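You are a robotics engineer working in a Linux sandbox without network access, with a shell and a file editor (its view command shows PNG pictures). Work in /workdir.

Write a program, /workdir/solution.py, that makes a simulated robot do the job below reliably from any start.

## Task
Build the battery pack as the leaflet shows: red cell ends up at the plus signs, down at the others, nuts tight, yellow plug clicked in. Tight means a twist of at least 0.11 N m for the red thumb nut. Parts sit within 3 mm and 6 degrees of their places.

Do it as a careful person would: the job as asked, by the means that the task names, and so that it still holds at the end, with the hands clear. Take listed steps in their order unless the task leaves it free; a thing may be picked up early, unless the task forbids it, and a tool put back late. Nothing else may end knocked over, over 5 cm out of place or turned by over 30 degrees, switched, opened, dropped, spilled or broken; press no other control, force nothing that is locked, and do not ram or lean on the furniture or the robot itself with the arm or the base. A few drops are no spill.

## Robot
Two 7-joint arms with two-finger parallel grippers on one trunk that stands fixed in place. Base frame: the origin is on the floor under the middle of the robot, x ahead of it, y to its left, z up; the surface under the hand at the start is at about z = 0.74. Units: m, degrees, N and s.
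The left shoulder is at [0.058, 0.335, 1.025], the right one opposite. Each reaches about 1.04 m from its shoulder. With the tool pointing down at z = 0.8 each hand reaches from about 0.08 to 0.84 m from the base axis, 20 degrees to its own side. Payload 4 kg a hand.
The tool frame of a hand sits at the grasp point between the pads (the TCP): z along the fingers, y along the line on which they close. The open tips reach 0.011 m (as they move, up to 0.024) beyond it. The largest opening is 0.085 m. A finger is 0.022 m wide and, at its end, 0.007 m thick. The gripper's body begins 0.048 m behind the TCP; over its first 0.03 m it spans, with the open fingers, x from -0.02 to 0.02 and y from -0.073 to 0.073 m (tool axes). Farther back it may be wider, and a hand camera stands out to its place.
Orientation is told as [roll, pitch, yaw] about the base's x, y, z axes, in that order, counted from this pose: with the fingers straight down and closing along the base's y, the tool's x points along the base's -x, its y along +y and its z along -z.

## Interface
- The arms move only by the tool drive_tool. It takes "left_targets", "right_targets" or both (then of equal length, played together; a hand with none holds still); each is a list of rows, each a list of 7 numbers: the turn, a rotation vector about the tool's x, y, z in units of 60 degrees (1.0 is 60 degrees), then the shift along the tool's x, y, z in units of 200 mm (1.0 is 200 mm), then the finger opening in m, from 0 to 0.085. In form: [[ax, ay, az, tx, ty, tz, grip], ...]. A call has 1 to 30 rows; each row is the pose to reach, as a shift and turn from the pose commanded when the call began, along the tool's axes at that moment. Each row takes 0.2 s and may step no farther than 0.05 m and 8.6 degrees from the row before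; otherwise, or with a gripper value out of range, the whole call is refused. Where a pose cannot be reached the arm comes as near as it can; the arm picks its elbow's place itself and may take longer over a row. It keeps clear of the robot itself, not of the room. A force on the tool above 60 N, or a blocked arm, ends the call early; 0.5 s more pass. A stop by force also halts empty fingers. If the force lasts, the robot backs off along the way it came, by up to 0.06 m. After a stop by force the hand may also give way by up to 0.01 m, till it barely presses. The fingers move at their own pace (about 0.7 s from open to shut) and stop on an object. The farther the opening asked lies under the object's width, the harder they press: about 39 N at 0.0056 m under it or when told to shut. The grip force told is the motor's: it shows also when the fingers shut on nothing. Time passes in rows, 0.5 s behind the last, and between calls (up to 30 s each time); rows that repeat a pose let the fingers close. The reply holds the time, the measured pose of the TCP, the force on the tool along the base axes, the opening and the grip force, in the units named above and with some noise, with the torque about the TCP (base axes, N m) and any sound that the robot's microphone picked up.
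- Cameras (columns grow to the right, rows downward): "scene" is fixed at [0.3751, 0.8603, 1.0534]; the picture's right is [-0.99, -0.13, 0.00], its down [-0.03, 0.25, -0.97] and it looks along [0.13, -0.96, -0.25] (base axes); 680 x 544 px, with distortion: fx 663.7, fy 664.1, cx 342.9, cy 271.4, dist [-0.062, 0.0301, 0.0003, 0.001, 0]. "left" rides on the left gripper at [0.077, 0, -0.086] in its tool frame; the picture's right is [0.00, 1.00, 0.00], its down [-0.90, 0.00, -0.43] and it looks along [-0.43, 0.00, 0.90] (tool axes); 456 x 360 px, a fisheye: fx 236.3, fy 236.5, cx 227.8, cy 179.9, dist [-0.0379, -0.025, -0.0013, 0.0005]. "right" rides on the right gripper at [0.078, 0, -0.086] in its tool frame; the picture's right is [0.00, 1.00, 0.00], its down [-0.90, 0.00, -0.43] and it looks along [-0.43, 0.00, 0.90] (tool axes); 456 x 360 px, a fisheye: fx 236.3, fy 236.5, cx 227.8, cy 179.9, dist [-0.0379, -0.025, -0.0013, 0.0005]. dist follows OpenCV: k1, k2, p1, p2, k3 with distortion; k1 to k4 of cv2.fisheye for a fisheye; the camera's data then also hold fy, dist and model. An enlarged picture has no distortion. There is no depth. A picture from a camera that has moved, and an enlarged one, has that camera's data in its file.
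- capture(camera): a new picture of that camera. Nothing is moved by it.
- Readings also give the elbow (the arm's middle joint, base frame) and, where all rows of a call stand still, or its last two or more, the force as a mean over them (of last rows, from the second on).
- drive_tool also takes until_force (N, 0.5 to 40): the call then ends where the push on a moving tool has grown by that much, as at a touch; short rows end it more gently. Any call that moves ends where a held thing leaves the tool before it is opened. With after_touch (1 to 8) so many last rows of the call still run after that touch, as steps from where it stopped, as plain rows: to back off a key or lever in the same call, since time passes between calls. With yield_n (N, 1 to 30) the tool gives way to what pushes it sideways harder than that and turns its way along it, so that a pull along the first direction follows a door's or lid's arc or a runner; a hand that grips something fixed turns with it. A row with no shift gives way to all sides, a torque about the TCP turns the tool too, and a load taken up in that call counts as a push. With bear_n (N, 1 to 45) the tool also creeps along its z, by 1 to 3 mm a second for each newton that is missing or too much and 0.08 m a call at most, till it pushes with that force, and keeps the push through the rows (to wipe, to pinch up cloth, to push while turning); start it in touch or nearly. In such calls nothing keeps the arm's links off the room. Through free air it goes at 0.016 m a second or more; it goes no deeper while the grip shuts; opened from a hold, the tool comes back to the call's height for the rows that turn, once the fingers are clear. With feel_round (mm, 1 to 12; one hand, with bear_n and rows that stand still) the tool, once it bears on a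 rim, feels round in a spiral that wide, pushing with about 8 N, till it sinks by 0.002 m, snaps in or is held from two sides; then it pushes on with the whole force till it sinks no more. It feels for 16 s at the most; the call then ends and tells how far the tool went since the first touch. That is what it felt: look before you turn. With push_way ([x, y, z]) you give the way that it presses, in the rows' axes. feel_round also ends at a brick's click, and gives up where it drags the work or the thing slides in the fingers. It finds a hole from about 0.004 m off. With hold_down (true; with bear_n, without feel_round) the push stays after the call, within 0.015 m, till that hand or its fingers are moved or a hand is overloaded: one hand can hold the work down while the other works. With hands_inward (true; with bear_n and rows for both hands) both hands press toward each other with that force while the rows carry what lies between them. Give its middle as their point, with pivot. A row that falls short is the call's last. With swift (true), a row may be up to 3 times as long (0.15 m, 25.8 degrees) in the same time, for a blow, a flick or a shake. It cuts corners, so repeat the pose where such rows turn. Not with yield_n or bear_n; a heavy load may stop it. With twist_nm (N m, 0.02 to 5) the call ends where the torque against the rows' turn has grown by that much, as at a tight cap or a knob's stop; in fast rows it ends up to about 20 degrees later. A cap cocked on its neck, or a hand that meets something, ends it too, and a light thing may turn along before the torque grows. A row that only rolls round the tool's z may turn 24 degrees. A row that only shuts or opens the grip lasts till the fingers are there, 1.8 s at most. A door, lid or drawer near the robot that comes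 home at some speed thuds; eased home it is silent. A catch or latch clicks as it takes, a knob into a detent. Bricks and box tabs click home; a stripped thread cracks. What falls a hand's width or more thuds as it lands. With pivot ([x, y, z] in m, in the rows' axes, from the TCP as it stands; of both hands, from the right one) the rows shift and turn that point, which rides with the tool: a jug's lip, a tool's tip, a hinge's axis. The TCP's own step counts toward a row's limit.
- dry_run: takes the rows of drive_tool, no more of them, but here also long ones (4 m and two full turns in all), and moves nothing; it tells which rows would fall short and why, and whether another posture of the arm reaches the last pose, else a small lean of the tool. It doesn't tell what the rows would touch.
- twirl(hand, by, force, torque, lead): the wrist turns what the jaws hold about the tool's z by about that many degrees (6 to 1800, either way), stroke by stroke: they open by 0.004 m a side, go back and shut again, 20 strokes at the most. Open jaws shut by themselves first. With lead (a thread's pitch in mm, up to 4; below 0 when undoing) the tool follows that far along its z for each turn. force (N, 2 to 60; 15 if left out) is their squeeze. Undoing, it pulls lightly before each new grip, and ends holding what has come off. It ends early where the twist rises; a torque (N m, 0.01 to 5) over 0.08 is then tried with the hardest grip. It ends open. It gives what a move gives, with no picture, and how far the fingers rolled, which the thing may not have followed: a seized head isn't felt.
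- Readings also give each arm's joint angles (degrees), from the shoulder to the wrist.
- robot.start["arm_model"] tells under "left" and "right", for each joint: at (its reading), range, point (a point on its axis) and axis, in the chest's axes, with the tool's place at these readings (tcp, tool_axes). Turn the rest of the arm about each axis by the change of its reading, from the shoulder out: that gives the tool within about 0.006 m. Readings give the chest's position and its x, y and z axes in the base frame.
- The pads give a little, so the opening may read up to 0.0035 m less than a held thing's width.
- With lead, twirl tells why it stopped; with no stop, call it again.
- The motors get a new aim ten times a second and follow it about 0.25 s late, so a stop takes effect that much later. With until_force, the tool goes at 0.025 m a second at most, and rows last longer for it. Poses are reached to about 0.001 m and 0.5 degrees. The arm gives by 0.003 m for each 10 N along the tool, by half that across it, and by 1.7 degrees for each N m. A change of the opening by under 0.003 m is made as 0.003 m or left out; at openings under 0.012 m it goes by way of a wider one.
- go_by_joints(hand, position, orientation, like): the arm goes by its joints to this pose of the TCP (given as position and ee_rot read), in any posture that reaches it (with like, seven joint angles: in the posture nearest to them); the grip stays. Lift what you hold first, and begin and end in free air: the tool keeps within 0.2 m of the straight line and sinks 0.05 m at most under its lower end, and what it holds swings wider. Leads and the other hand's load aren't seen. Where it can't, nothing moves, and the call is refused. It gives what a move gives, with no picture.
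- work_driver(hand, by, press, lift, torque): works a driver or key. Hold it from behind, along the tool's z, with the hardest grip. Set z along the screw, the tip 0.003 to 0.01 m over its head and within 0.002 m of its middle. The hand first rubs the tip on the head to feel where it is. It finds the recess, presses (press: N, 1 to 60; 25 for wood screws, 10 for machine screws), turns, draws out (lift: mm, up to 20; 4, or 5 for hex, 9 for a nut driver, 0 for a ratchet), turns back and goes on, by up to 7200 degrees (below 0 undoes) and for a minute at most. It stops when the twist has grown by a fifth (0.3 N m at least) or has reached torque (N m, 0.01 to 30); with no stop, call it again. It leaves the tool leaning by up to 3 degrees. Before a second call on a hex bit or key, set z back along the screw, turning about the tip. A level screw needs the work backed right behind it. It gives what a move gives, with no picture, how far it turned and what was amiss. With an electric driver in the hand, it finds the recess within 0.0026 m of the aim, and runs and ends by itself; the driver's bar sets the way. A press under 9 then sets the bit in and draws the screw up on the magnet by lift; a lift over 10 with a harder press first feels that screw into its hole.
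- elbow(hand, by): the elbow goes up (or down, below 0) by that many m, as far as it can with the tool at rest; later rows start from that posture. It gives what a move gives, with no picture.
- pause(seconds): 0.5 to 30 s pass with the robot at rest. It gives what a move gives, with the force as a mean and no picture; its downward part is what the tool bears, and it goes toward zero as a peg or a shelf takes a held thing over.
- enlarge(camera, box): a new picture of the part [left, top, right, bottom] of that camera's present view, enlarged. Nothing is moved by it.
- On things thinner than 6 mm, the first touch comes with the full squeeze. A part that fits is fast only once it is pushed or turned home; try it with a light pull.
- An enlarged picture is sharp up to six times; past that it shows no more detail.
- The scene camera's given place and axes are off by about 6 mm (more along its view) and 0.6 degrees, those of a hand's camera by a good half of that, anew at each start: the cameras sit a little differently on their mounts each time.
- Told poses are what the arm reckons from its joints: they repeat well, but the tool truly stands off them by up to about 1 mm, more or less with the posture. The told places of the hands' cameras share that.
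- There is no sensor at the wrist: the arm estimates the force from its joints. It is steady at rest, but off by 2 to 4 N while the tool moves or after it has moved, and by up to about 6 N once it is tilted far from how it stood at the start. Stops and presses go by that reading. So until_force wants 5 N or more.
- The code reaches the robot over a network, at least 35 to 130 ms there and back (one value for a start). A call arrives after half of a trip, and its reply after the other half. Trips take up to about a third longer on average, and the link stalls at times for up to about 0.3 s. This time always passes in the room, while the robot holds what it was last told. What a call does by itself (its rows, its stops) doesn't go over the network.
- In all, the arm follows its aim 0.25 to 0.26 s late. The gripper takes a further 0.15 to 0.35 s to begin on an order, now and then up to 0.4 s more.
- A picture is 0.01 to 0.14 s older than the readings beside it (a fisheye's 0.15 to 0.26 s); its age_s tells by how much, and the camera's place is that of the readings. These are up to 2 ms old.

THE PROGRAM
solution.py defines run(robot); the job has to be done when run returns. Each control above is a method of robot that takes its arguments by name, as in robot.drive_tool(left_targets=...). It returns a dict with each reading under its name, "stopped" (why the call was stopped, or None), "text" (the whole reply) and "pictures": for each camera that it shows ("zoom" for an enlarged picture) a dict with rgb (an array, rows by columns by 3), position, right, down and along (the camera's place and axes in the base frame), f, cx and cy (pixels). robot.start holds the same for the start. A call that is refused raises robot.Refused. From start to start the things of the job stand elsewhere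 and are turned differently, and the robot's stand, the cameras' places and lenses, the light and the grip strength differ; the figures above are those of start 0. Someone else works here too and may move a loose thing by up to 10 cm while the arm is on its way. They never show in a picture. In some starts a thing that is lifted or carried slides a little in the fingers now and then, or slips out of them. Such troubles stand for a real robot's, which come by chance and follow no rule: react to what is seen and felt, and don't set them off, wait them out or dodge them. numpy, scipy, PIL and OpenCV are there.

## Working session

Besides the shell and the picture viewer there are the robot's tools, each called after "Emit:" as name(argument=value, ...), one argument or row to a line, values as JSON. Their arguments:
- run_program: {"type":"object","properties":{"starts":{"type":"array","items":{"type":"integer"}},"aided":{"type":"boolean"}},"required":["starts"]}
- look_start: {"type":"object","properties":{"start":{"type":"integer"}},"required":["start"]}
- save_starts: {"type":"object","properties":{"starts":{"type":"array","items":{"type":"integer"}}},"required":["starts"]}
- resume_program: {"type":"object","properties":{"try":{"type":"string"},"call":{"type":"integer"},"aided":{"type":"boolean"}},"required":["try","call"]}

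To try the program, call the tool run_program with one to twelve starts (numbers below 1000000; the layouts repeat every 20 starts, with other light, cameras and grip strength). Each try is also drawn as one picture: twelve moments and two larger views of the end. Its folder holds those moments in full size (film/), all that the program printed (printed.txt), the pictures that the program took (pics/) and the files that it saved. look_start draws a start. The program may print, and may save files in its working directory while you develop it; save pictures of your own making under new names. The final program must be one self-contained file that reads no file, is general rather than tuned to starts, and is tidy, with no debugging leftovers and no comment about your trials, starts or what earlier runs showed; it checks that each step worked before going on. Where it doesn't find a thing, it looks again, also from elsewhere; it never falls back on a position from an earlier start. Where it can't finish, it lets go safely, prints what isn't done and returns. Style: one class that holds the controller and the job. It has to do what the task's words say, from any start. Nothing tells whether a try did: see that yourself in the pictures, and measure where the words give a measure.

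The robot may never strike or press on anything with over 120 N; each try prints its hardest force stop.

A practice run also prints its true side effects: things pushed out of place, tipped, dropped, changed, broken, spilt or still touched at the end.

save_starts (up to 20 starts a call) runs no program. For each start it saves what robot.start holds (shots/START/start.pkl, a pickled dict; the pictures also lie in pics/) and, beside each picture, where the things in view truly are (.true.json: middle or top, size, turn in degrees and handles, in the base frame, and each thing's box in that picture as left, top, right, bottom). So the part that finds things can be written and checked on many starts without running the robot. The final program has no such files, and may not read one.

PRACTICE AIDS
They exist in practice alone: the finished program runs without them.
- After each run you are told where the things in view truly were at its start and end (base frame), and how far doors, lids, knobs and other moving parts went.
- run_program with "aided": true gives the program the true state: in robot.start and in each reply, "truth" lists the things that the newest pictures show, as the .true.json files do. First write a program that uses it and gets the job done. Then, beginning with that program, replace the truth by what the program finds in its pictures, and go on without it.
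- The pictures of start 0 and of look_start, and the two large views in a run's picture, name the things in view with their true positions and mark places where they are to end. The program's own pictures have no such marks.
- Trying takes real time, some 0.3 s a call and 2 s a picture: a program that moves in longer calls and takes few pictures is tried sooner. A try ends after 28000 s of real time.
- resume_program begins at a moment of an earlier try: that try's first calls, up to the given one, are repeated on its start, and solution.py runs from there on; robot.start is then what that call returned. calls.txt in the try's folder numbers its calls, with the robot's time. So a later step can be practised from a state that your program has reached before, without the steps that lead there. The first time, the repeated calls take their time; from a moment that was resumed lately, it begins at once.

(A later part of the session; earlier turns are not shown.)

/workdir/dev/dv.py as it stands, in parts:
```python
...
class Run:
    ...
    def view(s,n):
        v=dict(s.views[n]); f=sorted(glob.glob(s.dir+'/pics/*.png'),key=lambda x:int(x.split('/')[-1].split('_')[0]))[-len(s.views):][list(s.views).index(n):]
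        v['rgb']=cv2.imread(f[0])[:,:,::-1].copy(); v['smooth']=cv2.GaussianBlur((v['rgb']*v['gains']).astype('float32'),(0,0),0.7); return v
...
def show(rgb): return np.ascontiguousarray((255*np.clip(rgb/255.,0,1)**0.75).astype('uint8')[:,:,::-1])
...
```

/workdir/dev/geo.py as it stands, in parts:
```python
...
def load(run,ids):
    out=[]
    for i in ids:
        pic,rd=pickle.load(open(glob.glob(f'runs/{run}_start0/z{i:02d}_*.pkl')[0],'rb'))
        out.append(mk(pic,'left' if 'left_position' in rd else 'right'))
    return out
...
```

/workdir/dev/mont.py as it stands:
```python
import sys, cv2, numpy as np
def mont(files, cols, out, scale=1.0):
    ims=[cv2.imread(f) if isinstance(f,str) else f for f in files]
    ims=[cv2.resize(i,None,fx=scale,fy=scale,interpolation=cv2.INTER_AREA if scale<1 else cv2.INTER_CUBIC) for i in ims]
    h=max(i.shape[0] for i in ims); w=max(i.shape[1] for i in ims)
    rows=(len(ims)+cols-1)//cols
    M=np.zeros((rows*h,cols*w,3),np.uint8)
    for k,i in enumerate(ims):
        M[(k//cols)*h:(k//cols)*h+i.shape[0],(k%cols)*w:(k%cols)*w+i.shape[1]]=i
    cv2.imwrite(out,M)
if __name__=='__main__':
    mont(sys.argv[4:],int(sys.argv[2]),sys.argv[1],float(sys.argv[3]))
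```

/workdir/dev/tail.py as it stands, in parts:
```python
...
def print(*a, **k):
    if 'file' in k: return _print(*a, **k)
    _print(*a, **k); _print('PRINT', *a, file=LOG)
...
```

```bash
cd /workdir && sed -n 331,700p dev/p2_job.py; cat dev/tail.py; cat dev/build.py; cat dev/dv.py
```

```text
        count, labels = cv2.connectedComponents((likeness(view["smooth"], "copper") > 0.5).astype(np.uint8))
        patches = [labels == label for label in range(1, count) if np.sum(labels == label) > 100]
        for x in POCKETS:
            rim = apply(self.holder, ring(x, CONTACT_HEIGHT, 5.1))
            sight, expected = view["pose"][:3, 3] - rim.mean(0), project(view, rim).astype(np.float32)
            area = cv2.contourArea(expected)
            for patch in patches if sight[2] > 0.89 * np.linalg.norm(sight) else ():
                rows, columns = np.nonzero(cv2.dilate(patch.astype(np.uint8), np.ones((7, 7))))
                weights = np.clip((warmth[rows, columns] / np.median(warmth[patch]) - 0.15) / 0.7, 0, 1)
                pixel = np.average(np.c_[columns, rows], 0, weights)
                if 0.8 < weights.sum() / area < 1.15 and np.linalg.norm(pixel - expected.mean(0)) < 1.3 * area ** 0.5:
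                    yield MM * np.array([x, 0, CONTACT_HEIGHT]), pixel

    def calibrate(self, hand):
        """Finds the camera's true place on the hand, and the holder's on the bench, from views all round it."""
        def errors(change):
            correction, place = pose(MM * change[:3], turn(change[3:6])), holder @ placed(*change[6:])
            misses = [(project({**view, "pose": told_pose(view) @ correction}, apply(place, point)) - pixel)
                      / view["f"] * 800 for view, point, pixel in sightings]
            return np.r_[np.ravel(misses), change[:3] / 4, change[3:6] / 0.4, (place[2, 3] - BENCH_HEIGHT) / MM / 2]

        self.make_room_for(hand)
        holder, sightings, change = self.holder, [], np.zeros(10)
        camera = self.cameras[hand]
        for twist, along, across, height, lean in CALIBRATION_VIEWS:
            point = apply(self.holder, MM * np.array([along, across, CONTACT_HEIGHT]))
            tool = self.vantage(hand, point, heading(self.holder) + 90 + twist * SIDES[hand], height)
            self.travel(hand, turned_about(tool, point, -lean * Y) if tool[2, 2] < -0.99 else tool)
            if not sightings:
                self.balance_colours(hand)
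            view = self.zoom(hand, apply(self.holder, block((-72, 72), (-8, 8), (10, 10))))
            sightings += [(view, point, pixel) for point, pixel in self.contacts(view)]
            if len(sightings) > 3:
                change = least_squares(errors, change, loss="soft_l1").x
                camera.correction = pose(MM * change[:3], turn(change[3:6]))
                self.holder = holder @ placed(*change[6:])
        if len(sightings) < 16 or np.median(np.abs(errors(change))) > 1.5:
            raise RuntimeError(f"the {hand} camera couldn't be calibrated")

    def locate(self, hand, features, twist):
        """Measures anew where the holder is, by its studs or its socket."""
        for aside in (-45, -30, -60):
            views = []
            for cloud, _, _ in features:
                top = apply(self.holder, [cloud[:, 0].mean(), aside * MM, max(cloud[:, 2].max(), 70 * MM)])
                self.travel(hand, self.vantage(hand, top, twist, 170))
                views.append(self.zoom(hand, apply(self.holder, cloud)))
            slack = (2, 2, 0.01, 0.01, 0.01, 1 if len(features) > 1 else 0.01)
            holder, quality = fit(views, features, self.holder, slack, reaches=(20, 12, 6, 4, 3))
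            if quality > 0.45:
                self.holder = holder
                return
        raise RuntimeError("the holder couldn't be measured")

    # Fetching parts.

    def search(self, kind):
        """Looks round the bench and yields each loose part of a kind, with the things round it."""
        tried = []
        for hand in sorted(SIDES, key=lambda hand: hand != PARTS[kind].side):
            for x, y in SURVEY_SPOTS[hand]:
                self.make_room_for(hand)
                self.travel(hand, self.vantage(hand, apply(self.holder, (x * MM, y * MM, 0)), 90 * SIDES[hand], 370))
                for guess in self.spot(self.capture(hand), kind):
                    if all(gap(guess, other)[0] > 15 for other in tried):
                        tried.append(guess)
                        found = self.examine(hand, kind, guess)
                        if found:
                            yield found

    def examine(self, hand, kind, guess):
        """Measures a part from close above. It may have been moved since it was spotted."""
        spec = PARTS[kind]
        for _ in range(2):
            twist = 90 * SIDES[hand]
            self.travel(hand, self.vantage(hand, guess[:3, 3], twist, 290 if spec.extent[0][1] > 50 else 210))
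            wide = self.capture(hand)
            part = min(self.spot(wide, kind), key=lambda part: gap(part, guess)[0], default=None)
            if part is None or gap(part, guess)[0] > 130:
                return None
            moved, guess = gap(part, guess)[0] > 35, part
            if not moved:
                break
        views = [self.zoom(hand, apply(guess, block(*spec.extent)))]
        guesses = [guess @ placed(spec.middle, yaw=yaw) @ placed(-spec.middle) for yaw in spec.doubts]
        part, quality = max((fit(views, spec.shape, guess, (6, 6, spec.rise, 3, 3, 12)) for guess in guesses),
                            key=lambda result: result[1])
        if quality < spec.quality:
            return None
        return SimpleNamespace(kind=kind, part=part, views=views, obstacles=self.clutter(wide, kind, part))

    def pick(self, found, choice):
        """Takes a part up from the bench, after a last look from just above it."""
        hand, kind = choice.hand, found.kind
        self.make_room_for(hand)
        self.opening[hand] = choice.width + PLAY
        self.travel(hand, within_reach(hand, raised(levelled(found.part) @ choice.grasp, 50), FULL_REACH))
        part = self.fit_loose(self.close_ups(hand, kind, found.part), kind, found.part)
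        if part is None or gap(part, found.part)[0] > 6:
            raise RuntimeError(f"the {kind} is no longer where it was")
        target = levelled(part) @ choice.grasp
        self.settle(hand, raised(target, 20))
        self.move(hand, target, step=4, until_force=10)
        if gap(self.tool(hand), target)[0] > 3:
            raise RuntimeError(f"the {hand} hand met something on its way to the {kind}")
        self.take_hold(kind, choice)
        self.move(hand, raised(self.aim[hand], 25), step=10)

    def fetch(self, hand, kind, later=None, stance=np.eye(4)):
        """Takes up a part in its grip for assembly, after moving it to a better spot if need be."""
        def direct(part, obstacles):
            return self.best_grasp(hand, GRIPS[kind][:1], levelled(part), obstacles, later, stance)

        for _ in range(3):
            for found in self.search(kind):
                choice = direct(found.part, found.obstacles)
                if choice:
                    return self.pick(found, choice)
                if self.relay(found, direct):
                    break
            else:
                break
        raise RuntimeError(f"no {kind} was found that can be picked up")

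    def relay(self, found, direct):
        """Moves a part to a free spot in front of the holder from which it can be taken directly."""
        kind = found.kind
        choices = [self.best_grasp(hand, GRIPS[kind], levelled(found.part), found.obstacles) for hand in SIDES]
        choice = min(filter(None, choices), key=lambda choice: choice.cost, default=None)
        if choice is None:
            return False
        hand = choice.hand
        self.make_room_for(hand)
        self.travel(hand, self.vantage(hand, apply(self.holder, (0, -90 * MM, 0)), 0, 370))
        view = self.capture(hand)
        rgb, seen = self.bench_view(view, 5)
        unsafe = apply(raised(self.holder, 10), PLAN[::3, ::3][(~seen | (rgb.mean(2) < 70))[::3, ::3]])
        obstacles = self.clutter(view, kind, found.part)
        best, blocked = (np.inf, None), np.vstack([obstacles, unsafe])
        for x, y in sorted(product(range(-240, 241, 30), range(-70, -146, -25)), key=lambda spot: np.hypot(*spot)):
            for yaw in (0, 180, 90, 270):
                spot = self.holder @ placed(x, y, PARTS[kind].lies_at, yaw)
                if best[0] > 12 and distances(blocked, spot, (*PARTS[kind].extent[:2], (-50, 50))).min() > 20:
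                    cost = self.strain(hand, spot @ choice.grasp, choice.width + PLAY, obstacles)
                    next_choice = direct(spot, obstacles) if cost < best[0] else None
                    if next_choice and cost + next_choice.cost < best[0]:
                        best = cost + next_choice.cost, spot
        if best[1] is None:
            return False
        self.pick(found, choice)
        self.put_down(hand, best[1])
        return True

    def put_down(self, hand, spot):
        held = self.held[hand]
        self.travel(hand, within_reach(hand, raised(spot @ held.grasp, 30), FULL_REACH))
        self.move(hand, raised(spot @ held.grasp, -6), step=4, until_force=8)
        self.let_go(hand)
        self.move(hand, raised(self.aim[hand], 30))

    def fetch_upright(self, kind, seat):
        """The left hand picks a part up and offers it to the right, which takes the end that is to be on top."""
        stance = REVERSED if seat[2, 0] < 0 else np.eye(4)
        meeting = pose((min(self.holder[0, 3] - 0.07, 0.5), 0, 0.9), turn(-90 * Z) @ turn(-45 * Y)) @ stance
        taking = self.best_grasp("right", [TAKING_GRIPS[kind]], meeting, self.fixtures(),
                                 lambda grasp, width: self.placing("right", kind, seat, grasp, width)[0],
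                                 stance @ inverse(UPRIGHT))
        if taking is None:
            raise RuntimeError(f"the {kind}'s place is out of reach")
        if not self.held["left"]:
            self.fetch("left", kind, stance=stance)
        self.park("right")
        self.travel("left", meeting @ self.held["left"].grasp)
        part = self.measure_held("left")
        self.opening["right"] = taking.width + 18
        self.travel("right", part @ taking.grasp @ placed(z=-70))
        self.move("right", part @ taking.grasp @ placed(z=-35), rest=3)
        part, quality = fit(self.close_ups("right", kind, part), PARTS[kind].shape, part, (2, 2, 2, 2, 2, 2))
        self.check_hold("left")
        if quality < PARTS[kind].quality:
            raise RuntimeError(f"the right hand doesn't see the offered {kind}")
        target = part @ taking.grasp
        self.settle("right", target @ placed(z=-22))
        if self.move("right", target, step=4, until_force=10):
            self.move("right", target @ placed(z=-70))
            raise RuntimeError(f"the right hand met something on its way to the offered {kind}")
        self.take_hold(kind, taking)
        self.let_go("left")
        self.move("left", self.aim["left"] @ placed(z=-70))
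        self.park("left")

    # Assembling.

    def line_up(self, hand, kind, seat, features):
        """Measures holder and held part, and brings the part to just above where it meets the pack."""
        held = self.held[hand]
        self.make_room_for(hand)
        if kind != "nut":
            seat = self.placing(hand, kind, seat, held.grasp, held.width)[1]
        self.locate(hand, features, twist_and_swing(self.holder @ seat @ held.grasp, 0)[0])
        self.measure_held(hand)
        goal, stroke = self.holder @ seat, PARTS[kind].stroke
        self.travel(hand, within_reach(hand, raised(goal @ held.grasp, stroke + 15), FULL_REACH))
        self.settle(hand, raised(goal @ held.grasp, stroke + 3))
        return goal

    def lower(self, hand, goal, above, force=10):
        """Lowers the held part till it is so far above its goal or touches; tells how far above it is."""
        self.move(hand, raised(goal @ self.held[hand].grasp, above), step=3, until_force=force)
        return self.height(self.held_part(hand)) - self.height(goal)

    def withdraw(self, hand):
        self.move(hand, within_reach(hand, raised(self.aim[hand], 45), FULL_REACH), step=10, rest=3)

    def set_in(self, kind, seat):
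        goal = self.line_up("right", kind, seat, STUD_SHAPE)
        short = self.lower("right", goal, -3)
        print("short", kind, short)
        self.let_go("right")
        self.withdraw("right")

    def screw_on(self, hand, seat):
        held = self.held[hand]
        twist = 120 * SIDES[hand]
        seat = turned_about(seat, seat[:3, 3], (twist - twist_and_swing(self.holder @ seat @ held.grasp, 0)[0]) * Z)
        goal = self.line_up(hand, "nut", seat, [STUD_SHAPE[int(seat[0, 3] > 0)]])
        print("short nut", self.lower(hand, goal, -3, 8))
        self.held[hand] = None
        for _ in range(5):
            reply = self.call("twirl", hand=hand, by=1800, lead=THREAD_PITCH, torque=TIGHTENING_TORQUE)
            print(reply["stopped"], [l for l in reply["text"].split("\n") if not l.startswith(("left_", "right_", "chest"))], self.height(self.tool(hand)))
            if reply["stopped"]:
                break
        self.aim[hand] = self.tool(hand)
        self.set_fingers(hand, 30)
        self.withdraw(hand)

    def plug_in(self, seat):
        goal = self.line_up("right", "plug", seat, SOCKET_SHAPE)
        for force in (10, 20, 30):
            print("short plug", self.lower("right", goal, -12, force), self.readings["text"])
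            if "click" in self.readings["text"]:
                break
        self.let_go("right")
        self.withdraw("right")

    def install(self, kind, seat):
        if kind == "nut":
            top = self.holder @ seat @ next(grasps(GRIPS["nut"][0]))
            hand = "left" if stretch("left", top) < max(stretch("right", top), EASY_REACH) else "right"
            if not self.held[hand]:
                self.fetch(hand, kind)
            self.screw_on(hand, seat)
        else:
            if not self.held["right"] and kind in TAKING_GRIPS:
                self.fetch_upright(kind, seat)
            elif not self.held["right"]:
                self.fetch("right", kind, lambda grasp, width: self.placing("right", kind, seat, grasp, width)[0])
            if kind == "plug":
                self.plug_in(seat)
            else:
                self.set_in(kind, seat)
        self.pack = np.vstack([self.pack, apply(seat, block(*PARTS[kind].extent, 6))])

    def steps(self, plus):
        """The leaflet's steps: each part with its seat in the holder's frame."""
        middle = CONTACT_HEIGHT + 21
        return ([("cell", placed(x, 0, middle) @ UPRIGHT) for x, sign in zip(POCKETS, plus) if sign]
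                + [("cell", placed(x, 0, middle + 0.8) @ UPRIGHT @ REVERSED) for x, sign in zip(POCKETS, plus) if not sign]
                + [("frame", placed(z=FRAME_SEAT))]
                + [("link", placed(x, 0, LINK_SEAT)) for x in POCKETS.reshape(3, 2).mean(1)]
                + [("cover", placed(z=COVER_SEAT))]
                + [("nut", placed(x, 0, STUD_TOP - 2)) for x in STUDS]
                + [("plug", placed(SOCKET, 0, SOCKET_TOP) @ UPRIGHT)])

    def prepare(self):
        self.find_holder()
        plus = self.study_front()
        for hand in ("right", "left"):
            self.calibrate(hand)
        return self.steps(plus)

    def build(self):
        for kind, seat in self.prepare():
            for _ in range(4):
                try:
                    self.install(kind, seat)
                    break
                except RuntimeError as trouble:
                    print("Trouble:", trouble)
            else:
                return
        for hand in SIDES:
            self.park(hand)


def run(robot):
    PackBuilder(robot).build()


# ---- DEV ----
import pickle, os, sys, time, traceback
np.set_printoptions(precision=2, suppress=True, linewidth=200)
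LOG = open('log.txt', 'w', buffering=1)
def log(*a): print(*a, file=LOG)
def fmt(T): return '[%s | %s]' % (' '.join('%.2f' % v for v in T[:3, 3] / MM), ' '.join('%.1f' % v for v in rotation_of(T[:3, :3])))
DEV = None
_fit = fit
def fit(views, shape, start, slack, axes=np.eye(3), reaches=(24, 16, 8, 4, 3)):
    r = _fit(views, shape, start, slack, axes, reaches)
    name = next((k for k, p in PARTS.items() if p.shape is shape), 'feat')
    who = sys._getframe(1).f_code.co_name
    log('   fit', who, name, [v['n'] for v in views], 'q %.2f' % r[1], fmt(r[0]), 'd', fmt(inverse(start) @ r[0]))
    DEV.fits.append((who, name, [v['n'] for v in views], shape, start, slack, axes, reaches, r))
    return r
_print = print
def print(*a, **k):
    if 'file' in k: return _print(*a, **k)
    _print(*a, **k); _print('PRINT', *a, file=LOG)
class Dev(PackBuilder):
    def __init__(s, robot):
        global DEV; DEV = s
        s.n = 0; s.fits = []; s.views = {}; s.states = {}
        super().__init__(robot)
    def call(s, control, **a):
        s.n += 1; r = super().call(control, **a)
        odd = [l for l in r['text'].split('\n') if l and not l.startswith(('left_', 'right_', 'chest', 't:')) and 'allow a turn' not in l]
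        if control not in ('capture', 'enlarge'):
            h = a.get('hand') or ('left' if 'left_targets' in a else 'right')
            f = sys._getframe(1); names = []
            while f and f.f_code.co_name not in ('build', 'run', 'install'): names.append(f.f_code.co_name); f = f.f_back
            if f is None or True: log('%d t%.0f' % (s.n, r['t']), '<'.join(n for n in dict.fromkeys(names) if n not in ('drive', 'move', '<lambda>', 'make_room_for', 'prepare'))[:34], h[0], len(a.get(h + '_targets', [])), (np.array(r[h + '_position']) * 1000).round(1), r[h + '_ee_rot'], 'F', r[h + '_contact_force'], 'o%.1f' % (r[h + '_opening'] * 1000), 'j4 %.0f j7 %.0f' % (r[h + '_joint angles'][3], r[h + '_joint angles'][6]), [o[:400] for o in odd] or '')
        return r
    def view(s, hand, picture):
        v = super().view(hand, picture); v['n'] = s.n
        s.views[s.n] = {**{k: x for k, x in v.items() if k not in ('smooth', 'rgb')}, 'hand': hand, 'gains': np.array(s.cameras[hand].gains), 'tool': s.tool(hand), 'holder': s.holder, 'leaflet': s.leaflet, 'pack': s.pack}
        return v
    def settle(s, hand, target):
        try: super().settle(hand, target)
        finally: log('   settled %.2f mm %.2f deg' % gap(s.tool(hand), target))
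    def calibrate(s, hand):
        try: super().calibrate(hand)
        finally: log('CAL', hand, fmt(s.cameras[hand].correction), 'holder', fmt(s.holder), s.cameras[hand].gains)
    def pick(s, found, choice):
        log('PICK', found.kind, fmt(found.part), choice.hand, 'cost %.1f' % choice.cost, fmt(choice.grasp @ pose(axes=DOWN))); super().pick(found, choice)
    def spot(s, view, kind):
        r = super().spot(view, kind); log('   spot', kind, view['n'], [fmt(g) for g in r]); return r
    def measure_held(s, hand, *a, **k):
        r = super().measure_held(hand, *a, **k); log('   held', fmt(pose(axes=DOWN) @ inverse(s.held[hand].grasp))); return r
    def install(s, kind, seat, *a):
        s.states[s.n] = pickle.dumps(dict(aim=s.aim, opening=s.opening, held=s.held, holder=s.holder, leaflet=s.leaflet, pack=s.pack, cams={h: (c.correction, c.gains, c.mount, {k: (v if k != 'rgb' else v.shape) for k, v in c.lens.items()}) for h, c in s.cameras.items()}, todo=s.todo, index=next(i for i, (k, q) in enumerate(s.todo) if q is seat)))
        log('=== STEP', kind, fmt(seat), 'after call', s.n, 'cpu %.0f' % time.process_time()); return super().install(kind, seat, *a)
    def prepare(s):
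        if RESUME:
            st = pickle.loads(RESUME[1]); s.n = RESUME[0]
            for k in ('aim', 'opening', 'held', 'holder', 'leaflet', 'pack'): setattr(s, k, st[k])
            for h, (c, g, m, lens) in st['cams'].items(): s.cameras[h] = SimpleNamespace(correction=c, gains=g, mount=m, lens={**lens, 'rgb': np.zeros(lens['rgb'])})
            s.todo = s.steps([True, False] * 3); return s.todo[st['index']:STOP]
        s.todo = super().prepare(); return s.todo[:STOP]
def run(robot):
    if RESUME:
        lens = dict(position=np.zeros(3), right=X, down=Y, along=Z)
        robot.start['pictures'] = {h: lens for h in SIDES}
    d = Dev(robot)
    try: d.build()
    except Exception: log(traceback.format_exc()); raise
    finally: pickle.dump((d.views, d.fits, d.states), open('dev.pkl', 'wb'))
"""python3 dev/build.py [final] [stop=N] [resume=RUN:CALL]"""
import sys,pickle,glob
opt=dict(a.split('=') if '=' in a else (a,1) for a in sys.argv[1:])
s=open('dev/p1_geo.py').read()+open('dev/p2_job.py').read()
if 'final' not in opt:
    res=None
    if 'resume' in opt:
        r,c=opt['resume'].split(':'); st=pickle.load(open(glob.glob(f'runs/{r}*/dev.pkl')[0],'rb'))[2]; res=(int(c),st[int(c)])
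    s+=open('dev/tail.py').read()+'\nSTOP=%r\nRESUME=%r\n'%(int(opt['stop']) if 'stop' in opt else None,res)
open('solution.py','w').write(s)
compile(s,'solution.py','exec')
import sys,glob,pickle,cv2,numpy as np
sys.path.insert(0,'dev')
from mont import mont
exec(open('dev/p1_geo.py').read()+open('dev/p2_job.py').read())
np.set_printoptions(precision=2,suppress=True,linewidth=200)
def fmt(T): return '[%s | %s]' % (' '.join('%.2f' % v for v in T[:3, 3] / MM), ' '.join('%.1f' % v for v in rotation_of(T[:3, :3])))
class Run:
    def __init__(s,r):
        s.dir=glob.glob(f'runs/{r}*')[0]; s.views,s.fits,s.states=pickle.load(open(s.dir+'/dev.pkl','rb'))
    def view(s,n):
        v=dict(s.views[n]); f=sorted(glob.glob(s.dir+'/pics/*.png'),key=lambda x:int(x.split('/')[-1].split('_')[0]))[-len(s.views):][list(s.views).index(n):]
        v['rgb']=cv2.imread(f[0])[:,:,::-1].copy(); v['smooth']=cv2.GaussianBlur((v['rgb']*v['gains']).astype('float32'),(0,0),0.7); return v
    def builder(s,n):
        b=PackBuilder.__new__(PackBuilder); v=s.views[n]; b.holder,b.leaflet,b.pack=v['holder'],v['leaflet'],v['pack']; return b
def show(rgb): return np.ascontiguousarray((255*np.clip(rgb/255.,0,1)**0.75).astype('uint8')[:,:,::-1])
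def overlay(v,shape,T,text=''):
    im=show(v['rgb']*v['gains'])
    for P,N,c in outline(v,shape,T):
        px=project(v,apply(T,P)); e,ok=find_edges(v,px,N,c,3); good=ok&(np.abs(((px-e)*N).sum(1))<1.3)
        for q,g in zip(px,good): cv2.circle(im,tuple(np.round(q).astype(int)),1,(255,255,0) if g else (255,0,255),-1)
    cv2.putText(im,text,(4,16),0,0.5,(0,255,255),1); return im
if __name__=='__main__':
    r=Run(sys.argv[1]); ims=[]
    for n in map(int,sys.argv[2:]):
        F=[f for f in r.fits if n in f[2]]; v=r.view(n)
        if F:
            f=max(F,key=lambda f:f[-1][1]); ims.append(overlay(v,f[3],f[-1][0],'%d %s %s q%.2f'%(n,f[0],f[1],f[-1][1])))
        else:
            ims.append(show(v['rgb']*v['gains'])); cv2.putText(ims[-1],str(n),(4,16),0,0.5,(0,255,255),1)
    mont(ims,min(4,len(ims)),'dev/m.png',0.9)
```

```bash
cd /workdir; ls runs; ls runs/009*; awk '/after call 469/{f=1} f' runs/009*/log.txt | cut -c1-260
```

```text
002_start0
003_start0
004_start0
005_start0
006_start0
007_start0
008_start0
009_start0
calls.txt
dev.pkl
film
film.png
log.txt
pics
printed.txt
solution.py
=== STEP plug [116.00 0.00 22.00 | 0.0 -90.0 0.0] after call 469 cpu 37
470 t1210 travel<park<search<fetch<fetch_upr r 25 [ 379.3 -430.1 1000. ] [-0.1, -0.1, -120.0] F [0.0, 3.2, -1.7] o29.6 j4 108 j7 78 
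471 t1213 travel<search<fetch<fetch_upright l 13 [ 597.7  291.  1022.1] [0.1, -0.2, 90.3] F [-1.3, 1.1, -0.6] o26.5 j4 65 j7 80 
   spot plug 472 ['[559.63 180.54 745.62 | -0.0 0.0 52.8]']
473 t1216 travel<examine<search<fetch<fetch_ l 11 [559.3 224.2 868.4] [0.1, -0.2, 90.3] F [-2.0, 1.3, 0.4] o26.5 j4 88 j7 69 
   spot plug 474 ['[559.91 181.58 745.62 | -0.0 0.0 54.1]']
   fit <genexpr> plug [475] q 0.90 [559.53 182.77 742.10 | 0.0 2.3 53.9] d [0.74 1.00 -3.52 | 1.1 2.0 -0.1]
   fit <genexpr> plug [475] q 0.10 [562.72 181.49 741.94 | 2.2 1.9 94.1] d [0.94 0.77 -3.68 | 2.6 -0.4 -4.9]
   fit <genexpr> plug [475] q 0.00 [566.89 182.69 745.62 | -0.0 0.0 144.1] d [0.00 0.00 0.00 | 0.0 0.0 0.0]
   fit <genexpr> plug [475] q 0.10 [566.71 188.38 740.68 | 14.9 -7.2 -166.7] d [0.74 -2.11 -4.93 | 5.7 9.8 3.5]
   fit <genexpr> plug [475] q 0.26 [565.89 186.60 760.35 | 34.1 4.2 -121.5] d [2.43 1.90 14.73 | 9.6 26.4 1.4]
   fit <genexpr> plug [475] q 0.10 [562.53 191.88 735.42 | 5.4 -15.0 -85.7] d [-1.23 0.68 -10.20 | 12.6 -7.2 -5.2]
   fit <genexpr> plug [475] q 0.00 [558.79 188.56 745.62 | -0.0 -0.0 -35.9] d [0.00 0.00 0.00 | 0.0 0.0 0.0]
   fit <genexpr> plug [475] q 0.10 [557.64 185.24 742.68 | 4.4 8.4 16.1] d [-0.20 0.44 -2.94 | 5.1 8.0 7.0]
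PICK plug [559.53 182.77 742.10 | 0.0 2.3 53.9] left cost 1.3 [-13.00 0.00 20.00 | 0.0 0.0 0.0]
476 t1220 travel<pick<fetch<fetch_upright l 13 [552.1 172.2 812.5] [-0.1, -0.1, 54.0] F [-0.9, 0.1, -1.2] o26.5 j4 89 j7 92 
   fit fit_loose plug [477] q 0.85 [560.15 182.40 745.06 | -0.3 1.5 53.8] d [-0.03 -0.67 2.97 | -0.6 -0.6 -0.1]
478 t1222 settle<pick<fetch<fetch_upright l 3 [552.4 172.  784.9] [-0.1, -0.1, 54.0] F [-0.8, 0.8, 0.5] o26.5 j4 90 j7 91 
   settled 0.20 mm 0.21 deg
479 t1223 pick<fetch<fetch_upright l 5 [552.3 171.7 764.9] [-0.1, -0.1, 54.0] F [0.0, -0.5, 2.0] o26.5 j4 91 j7 90 
480 t1225 set_fingers<take_hold<pick<fetch<f l 1 [552.4 171.8 765.2] [-0.1, -0.1, 54.0] F [0.0, -0.4, 2.5] o16.0 j4 91 j7 90 
481 t1226 pick<fetch<fetch_upright l 3 [552.1 172.1 790.3] [-0.1, -0.1, 54.0] F [-0.4, 0.1, -1.6] o16.0 j4 90 j7 91 
482 t1233 travel<fetch_upright l 30 [511.6  55.2 902.3] [-0.2, -35.8, -135.9] F [-0.5, -0.4, 0.7] o16.0 j4 68 j7 -47 
483 t1236 travel<fetch_upright l 12 [500.1  23.7 905.6] [0.2, -45.1, -90.4] F [-2.7, 0.5, -1.0] o16.0 j4 104 j7 -52 
   fit measure_held plug [484] q 0.62 [500.07 4.47 901.29 | -32.1 -31.7 -88.6] d [-2.47 0.04 3.34 | -1.2 4.6 -2.1]
   held [10.53 0.04 -16.66 | -1.2 4.6 -2.1]
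485 t1240 travel<fetch_upright r 17 [496.2 -54.  984.3] [1.0, 34.6, -92.1] F [-1.0, 4.6, -1.2] o37.7 j4 98 j7 91 
486 t1242 fetch_upright r 5 [497.5 -34.6 955.5] [1.0, 34.6, -92.1] F [-1.1, 3.2, -0.8] o37.7 j4 100 j7 92 
   fit fetch_upright plug [487] q 0.50 [500.21 1.00 899.12 | -41.0 -42.0 -83.7] d [1.21 0.27 -3.90 | 1.8 -12.6 1.3]
488 t1243 settle<fetch_upright r 3 [498.7 -20.6 947.9] [0.7, 21.7, -90.1] F [-1.5, 1.9, -2.0] o37.7 j4 91 j7 74 
489 t1244 settle<fetch_upright r 2 [498.9 -20.6 948.4] [0.8, 21.8, -90.1] F [-1.1, 2.0, -1.2] o37.7 j4 91 j7 74 
   settled 0.47 mm 0.18 deg
490 t1246 fetch_upright r 6 [499.9 -11.9 927.5] [0.8, 21.8, -90.1] F [-0.9, 1.1, -0.3] o37.7 j4 92 j7 75 
491 t1247 set_fingers<take_hold<fetch_uprigh r 1 [499.7 -11.9 928.6] [1.3, 21.8, -89.9] F [-2.6, 2.1, -1.2] o20.1 j4 92 j7 75 
492 t1248 set_fingers<let_go<fetch_upright l 1 [500.1  23.7 905.6] [0.2, -45.1, -90.4] F [-2.3, 0.4, -1.4] o25.8 j4 104 j7 -52 
493 t1250 fetch_upright l 3 [500.1  73.2 955. ] [0.2, -45.1, -90.4] F [-1.8, -1.7, -0.6] o25.8 j4 103 j7 -56 
494 t1256 travel<park<fetch_upright l 30 [380.  430.1 999.8] [0.2, -0.2, 120.0] F [0.1, -0.5, -0.7] o25.8 j4 108 j7 78 
495 t1258 travel<park<fetch_upright l 2 [380.  430.1 999.8] [0.2, -0.2, 120.1] F [0.0, -0.6, -0.5] o25.8 j4 108 j7 78 
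496 t1264 travel<locate<line_up<plug_in r 30 [551.5 -81.5 893.9] [0.2, -0.2, 84.9] F [-1.1, 2.0, -1.2] o20.1 j4 78 j7 -95 
497 t1265 travel<locate<line_up<plug_in r 3 [551.5 -81.4 894.1] [0.2, -0.2, 85.0] F [-1.2, 1.9, -1.0] o20.1 j4 78 j7 -95 
   fit locate feat [498] q 0.99 [602.74 -20.88 739.69 | -0.0 -0.0 -95.0] d [-0.11 0.72 0.00 | -0.0 -0.0 -0.0]
   fit measure_held plug [499] q 0.73 [551.51 -79.66 859.12 | 47.2 -50.3 75.4] d [-2.40 0.02 -3.80 | 0.4 11.9 -0.3]
   held [1.61 0.02 -34.99 | 0.6 -63.1 -0.0]
500 t1269 travel<line_up<plug_in r 12 [ 590.8 -153.7  818.6] [-0.6, -27.0, 85.1] F [-0.2, 1.7, -0.8] o20.1 j4 92 j7 -55 
501 t1270 settle<line_up<plug_in r 2 [ 590.8 -153.7  807. ] [-0.5, -26.9, 84.6] F [-2.3, 4.2, -0.4] o20.1 j4 92 j7 -54 
   settled 0.26 mm 0.23 deg
502 t1271 lower<plug_in r 9 [ 591.2 -153.2  802.1] [-0.5, -26.9, 84.6] F [-0.4, 2.2, -1.1] o20.1 j4 92 j7 -54 ["stopped in row 6 (right hand): the force on the tool changed by as much as was asked; the commanded pose now lies on the row's line, as far along as
PRINT short plug 9.893326086103716 t: 1271.4
left_position: [0.38, 0.4299, 0.9999]
left_ee_rot: [0.2, -0.2, 120.1]
left_contact_force: [0.0, -0.4, 0.7]
left_torque: [0.15, -0.09, -0.01]
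left_opening: 0.0258
left_grip_force: 0.1
left_joint angles: [-16.8, 7.0, 0.8, 108.0, 0.0, 65.2, 77.5]
left_elbow: [0.1072, 0.3501, 1.442]
right_position: [0.5912, -0.1532, 0.8021]
right_ee_rot: [-0.5, -26.9, 84.6]
right_contact_force: [-0.4, 2.2, -1.1]
right_torque: [-0.25, 0.1, 0.0]
right_opening: 0.0201
right_grip_force: 39.0
right_joint angles: [23.9, 50.4, 33.5, 92.2, -64.5, 60.4, -54.0]
right_elbow: [0.3609, -0.2041, 1.291]
right joints allow a turn about the tool's z of: [120.0, -320.0]
chest position: [0.0, -0.0, 1.0248]
chest axes: [[1.0, 0.0, 0.0], [0.0, 1.0, 0.0], [0.0, 0.0, 1.0]]
stopped in row 6 (right hand): the force on the tool changed by as much as was asked; the commanded pose now lies on the row's line, as far along as the tool got
503 t1273 lower<plug_in r 8 [ 591.3 -153.1  802. ] [-0.2, -26.8, 84.9] F [-1.3, 4.7, -0.5] o20.1 j4 92 j7 -54 ["stopped in row 6 (right hand): the force on the tool changed by as much as was asked; the commanded pose now lies on the row's line, as far along as
PRINT short plug 9.762321859154934 t: 1273.2
left_position: [0.3799, 0.4299, 0.9999]
left_ee_rot: [0.2, -0.2, 120.1]
left_contact_force: [-0.1, -0.1, 0.5]
left_torque: [0.09, -0.07, 0.01]
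left_opening: 0.0255
left_grip_force: 0.0
left_joint angles: [-16.8, 7.0, 0.8, 108.0, 0.0, 65.2, 77.5]
left_elbow: [0.1072, 0.3501, 1.442]
right_position: [0.5913, -0.1531, 0.802]
right_ee_rot: [-0.2, -26.8, 84.9]
right_contact_force: [-1.3, 4.7, -0.5]
right_torque: [-0.49, -0.03, -0.08]
right_opening: 0.0201
right_grip_force: 38.8
right_joint angles: [23.6, 50.5, 33.1, 91.8, -63.9, 60.6, -54.2]
right_elbow: [0.362, -0.205, 1.2899]
right joints allow a turn about the tool's z of: [120.0, -320.0]
chest position: [0.0, -0.0, 1.0248]
chest axes: [[1.0, 0.0, 0.0001], [0.0, 1.0, 0.0], [-0.0001, 0.0, 1.0]]
stopped in row 6 (right hand): the force on the tool changed by as much as was asked; the commanded pose now lies on the row's line, as far along as the tool got
504 t1276 lower<plug_in r 8 [ 592.  -154.4  801.9] [-0.4, -27.1, 84.7] F [-1.8, 1.6, 1.6] o20.1 j4 92 j7 -54 ["stopped in row 8 (right hand): the force on the tool changed by as much as was asked; the commanded pose now lies on the row's line, as far along as 
PRINT short plug 9.753388817600463 t: 1275.5
left_position: [0.3799, 0.4298, 0.9999]
left_ee_rot: [0.2, -0.2, 120.1]
left_contact_force: [-0.4, -0.5, 1.1]
left_torque: [0.13, 0.0, 0.06]
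left_opening: 0.0258
left_grip_force: 0.0
left_joint angles: [-16.8, 7.0, 0.8, 108.0, 0.0, 65.2, 77.5]
left_elbow: [0.1072, 0.3501, 1.442]
right_position: [0.592, -0.1544, 0.8019]
right_ee_rot: [-0.4, -27.1, 84.7]
right_contact_force: [-1.8, 1.6, 1.6]
right_torque: [-0.31, -0.11, -0.22]
right_opening: 0.0201
right_grip_force: 38.8
right_joint angles: [23.1, 50.4, 32.6, 92.0, -64.1, 60.2, -53.9]
right_elbow: [0.363, -0.208, 1.291]
right joints allow a turn about the tool's z of: [120.0, -320.0]
chest position: [-0.0001, -0.0, 1.0248]
chest axes: [[1.0, 0.0, 0.0001], [0.0, 1.0, 0.0], [-0.0001, 0.0, 1.0]]
stopped in row 8 (right hand): the force on the tool changed by as much as was asked; the commanded pose now lies on the row's line, as far along as the tool got
505 t1276 set_fingers<let_go<plug_in r 1 [ 591.7 -153.   801.3] [-0.5, -26.7, 84.7] F [-1.8, 3.6, -0.7] o29.6 j4 92 j7 -54 
506 t1279 withdraw<plug_in r 8 [ 592.  -153.1  846.4] [-0.5, -26.7, 84.8] F [-0.7, 2.8, -2.1] o29.6 j4 90 j7 -59 
507 t1285 travel<park r 30 [ 379.8 -429.8  999.6] [0.0, 0.0, -120.2] F [0.0, 3.0, -1.8] o29.6 j4 109 j7 81 
508 t1286 travel<park r 1 [ 379.8 -429.8  999.6] [0.0, 0.1, -120.2] F [0.0, 3.1, -2.1] o29.6 j4 109 j7 81 
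```

```bash
cd /workdir && python3 dev/dv.py 009 475 477 484 487 498 499 && ls runs/009*/film; ls start0/pics
```

```text
00_0s.png
01_37s.png
02_75s.png
03_121s.png
04_172s.png
05_243s.png
06_393s.png
07_546s.png
08_717s.png
09_907s.png
10_1092s.png
11_1286s.png
000_left.json
000_left.png
000_right.json
000_right.png
000_scene.json
000_scene.png
```

View /workdir/dev/m.png

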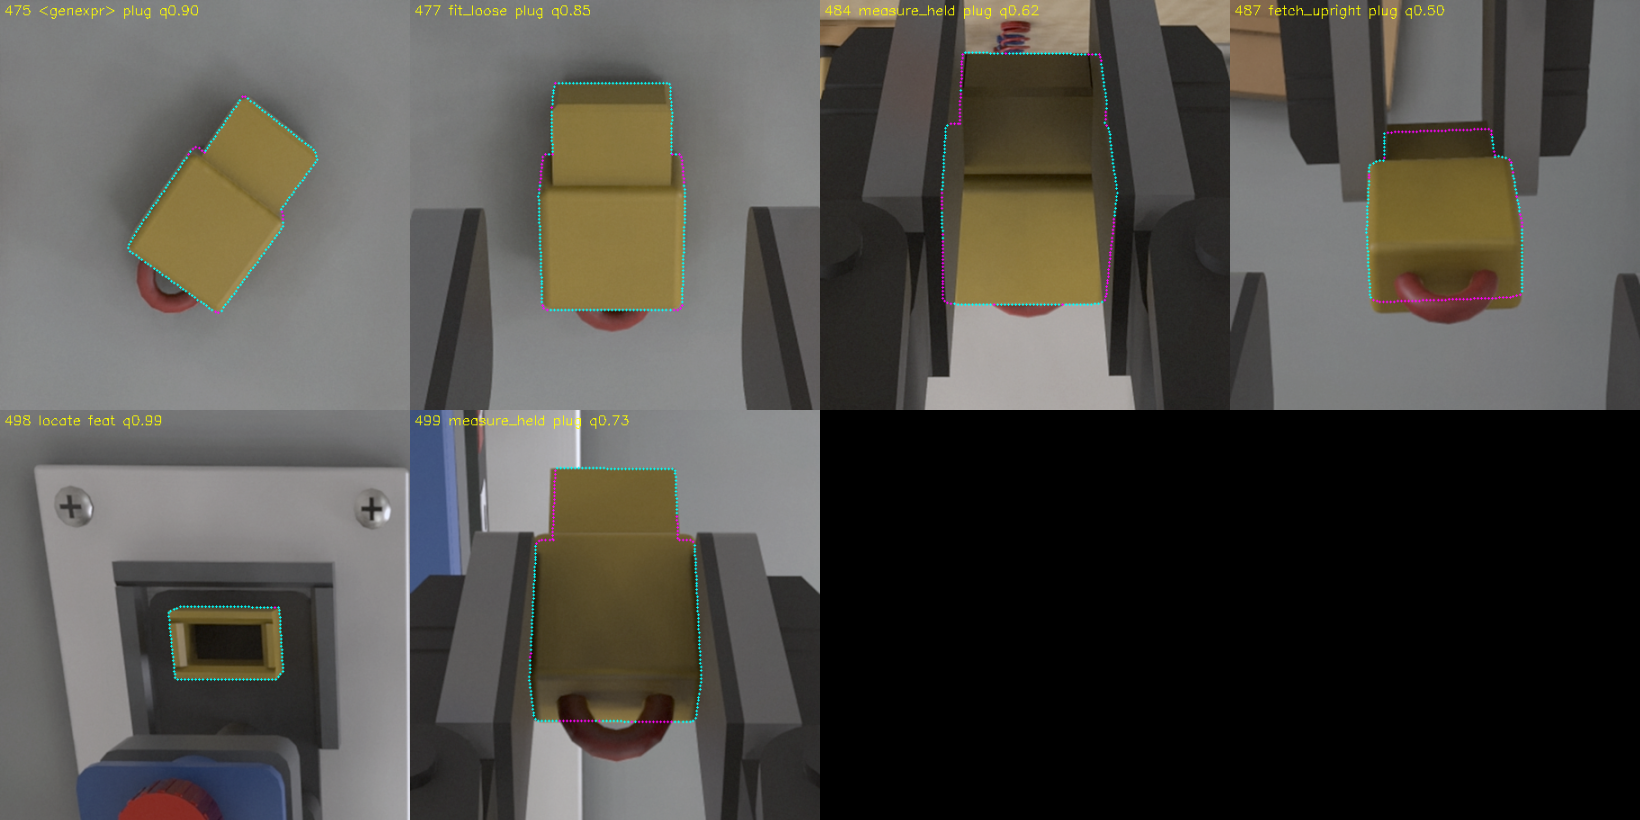

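```bash
cd /workdir && cat dev/truth.py; python3 - <<'E'
import json,glob
for s in (0,1,2,11):
    for f in sorted(glob.glob(f'shots/{s}/pics/*scene.true.json')):
        d=json.load(open(f))
        for t in (d if isinstance(d,list) else d.get('things',d)):
            if 'plug' in t['name'] or (s==0): print(s,t)
E
```

```text
import json,glob
def things(s):
    th={}
    for f in sorted(glob.glob(f'shots/{s%20}/pics/*.true.json')):
        for t in json.load(open(f))['things']:
            p=t['centre']; th[(t['name'],p[0],p[1])]=t
    return [t for k,t in sorted(th.items())]
if __name__=='__main__':
    import numpy as np
    for s in range(20):
        T=things(s); H=[t for t in T if t['name']=='cell holder']
        out=[]
        for t in T:
            if t['name']=='green cell': continue
            out.append('%s(%.2f,%.2f,%d)'%(t['name'].split()[-1],t['centre'][0],t['centre'][1],t['yaw']))
        print(s,' '.join(out))
0 {'name': 'green cell', 'centre': [0.493, 0.286, 0.759], 'size': [0.023, 0.022, 0.043], 'yaw': -98.0, 'tilt': 90, 'foot_top_z': [0.748, 0.77], 'box': [275, 398, 323, 426]}
0 {'name': 'green cell', 'centre': [0.487, 0.245, 0.759], 'size': [0.023, 0.022, 0.043], 'yaw': -98.0, 'tilt': 90, 'foot_top_z': [0.748, 0.77], 'box': [290, 382, 334, 407]}
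0 {'name': 'green cell', 'centre': [0.482, 0.203, 0.759], 'size': [0.023, 0.022, 0.043], 'yaw': -98.0, 'tilt': 90, 'foot_top_z': [0.748, 0.77], 'box': [303, 367, 345, 391]}
0 {'name': 'green cell', 'centre': [0.476, 0.162, 0.759], 'size': [0.023, 0.022, 0.043], 'yaw': -98.0, 'tilt': 90, 'foot_top_z': [0.748, 0.77], 'box': [314, 352, 354, 376]}
0 {'name': 'green cell', 'centre': [0.47, 0.12, 0.759], 'size': [0.023, 0.022, 0.043], 'yaw': -98.0, 'tilt': 90, 'foot_top_z': [0.748, 0.77], 'box': [325, 341, 362, 362]}
0 {'name': 'green cell', 'centre': [0.464, 0.078, 0.759], 'size': [0.023, 0.022, 0.043], 'yaw': -98.0, 'tilt': 90, 'foot_top_z': [0.748, 0.77], 'box': [334, 329, 370, 350]}
0 {'name': 'grey cell frame', 'centre': [0.446, -0.28, 0.747], 'size': [0.202, 0.036, 0.014], 'yaw': -78.0, 'tilt': 0, 'foot_top_z': [0.74, 0.754], 'box': [367, 259, 403, 296]}
0 {'name': 'copper link', 'centre': [0.687, 0.019, 0.748], 'size': [0.047, 0.021, 0.015], 'yaw': 4.0, 'tilt': 0, 'foot_top_z': [0.74, 0.755], 'box': [185, 320, 218, 334]}
0 {'name': 'copper link', 'centre': [0.73, -0.351, 0.748], 'size': [0.047, 0.021, 0.015], 'yaw': 39.0, 'tilt': 0, 'foot_top_z': [0.74, 0.755], 'box': [230, 257, 254, 268]}
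0 {'name': 'copper link', 'centre': [0.48, 0.009, 0.748], 'size': [0.047, 0.021, 0.015], 'yaw': 22.0, 'tilt': 0, 'foot_top_z': [0.74, 0.755], 'box': [330, 322, 362, 337]}
0 {'name': 'blue pack cover', 'centre': [0.576, -0.319, 0.747], 'size': [0.202, 0.036, 0.014], 'yaw': -99.0, 'tilt': 0, 'foot_top_z': [0.74, 0.754], 'box': [289, 253, 340, 286]}
0 {'name': 'red thumb nut', 'centre': [0.599, 0.343, 0.746], 'size': [0.016, 0.015, 0.013], 'yaw': 83.0, 'tilt': 0, 'foot_top_z': [0.74, 0.753], 'box': [168, 435, 187, 455]}
0 {'name': 'red thumb nut', 'centre': [0.709, 0.273, 0.746], 'size': [0.016, 0.015, 0.013], 'yaw': 20.0, 'tilt': 0, 'foot_top_z': [0.74, 0.753], 'box': [95, 397, 112, 414]}
0 {'name': 'yellow arming plug', 'centre': [0.564, 0.188, 0.746], 'size': [0.012, 0.02, 0.04], 'yaw': -127.0, 'tilt': 90, 'foot_top_z': [0.74, 0.752], 'box': [240, 370, 272, 390]}
0 {'name': 'cell board', 'centre': [0.479, 0.182, 0.745], 'size': [0.264, 0.064, 0.01], 'yaw': -98.0, 'tilt': 0, 'foot_top_z': [0.74, 0.75], 'box': [259, 338, 380, 446]}
0 {'name': 'plug rest', 'centre': [0.632, 0.186, 0.746], 'size': [0.036, 0.036, 0.012], 'yaw': -95.0, 'tilt': 0, 'foot_top_z': [0.74, 0.752], 'box': [179, 367, 220, 389]}
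1 {'name': 'yellow arming plug', 'centre': [0.463, 0.166, 0.746], 'size': [0.012, 0.02, 0.04], 'yaw': -8.0, 'tilt': 90, 'foot_top_z': [0.74, 0.752], 'box': [238, 364, 268, 383]}
1 {'name': 'plug rest', 'centre': [0.497, 0.209, 0.746], 'size': [0.036, 0.036, 0.012], 'yaw': -95.0, 'tilt': 0, 'foot_top_z': [0.74, 0.752], 'box': [196, 374, 235, 400]}
2 {'name': 'yellow arming plug', 'centre': [0.505, 0.189, 0.746], 'size': [0.012, 0.02, 0.04], 'yaw': 79.0, 'tilt': 90, 'foot_top_z': [0.74, 0.752], 'box': [239, 384, 270, 405]}
2 {'name': 'plug rest', 'centre': [0.564, 0.182, 0.746], 'size': [0.036, 0.036, 0.012], 'yaw': -91.0, 'tilt': 0, 'foot_top_z': [0.74, 0.752], 'box': [204, 370, 244, 394]}
11 {'name': 'yellow arming plug', 'centre': [0.437, 0.218, 0.748], 'size': [0.012, 0.02, 0.04], 'yaw': 173.0, 'tilt': 101, 'foot_top_z': [0.738, 0.758], 'box': [309, 273, 322, 281]}
11 {'name': 'plug rest', 'centre': [0.491, 0.275, 0.746], 'size': [0.036, 0.036, 0.012], 'yaw': -86.0, 'tilt': 0, 'foot_top_z': [0.74, 0.752], 'box': [319, 265, 335, 273]}
```

```bash
cd /workdir && python3 - <<'E'
import sys; sys.path.insert(0,'dev')
from dv import *
r=Run('009')
ims=[]
for n in (477,484,487,499,498):
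    v=r.view(n); im=show(v['rgb']*v['gains']*1.3); im=cv2.resize(im,None,fx=1.7,fy=1.7,interpolation=cv2.INTER_CUBIC); ims.append(im)
mont(ims[:4],2,'dev/m.png',1.0)
cv2.imwrite('dev/m2.png',cv2.resize(ims[4][250:600,200:600],None,fx=2.5,fy=2.5,interpolation=cv2.INTER_CUBIC))
E
```

```text
(no output)
```

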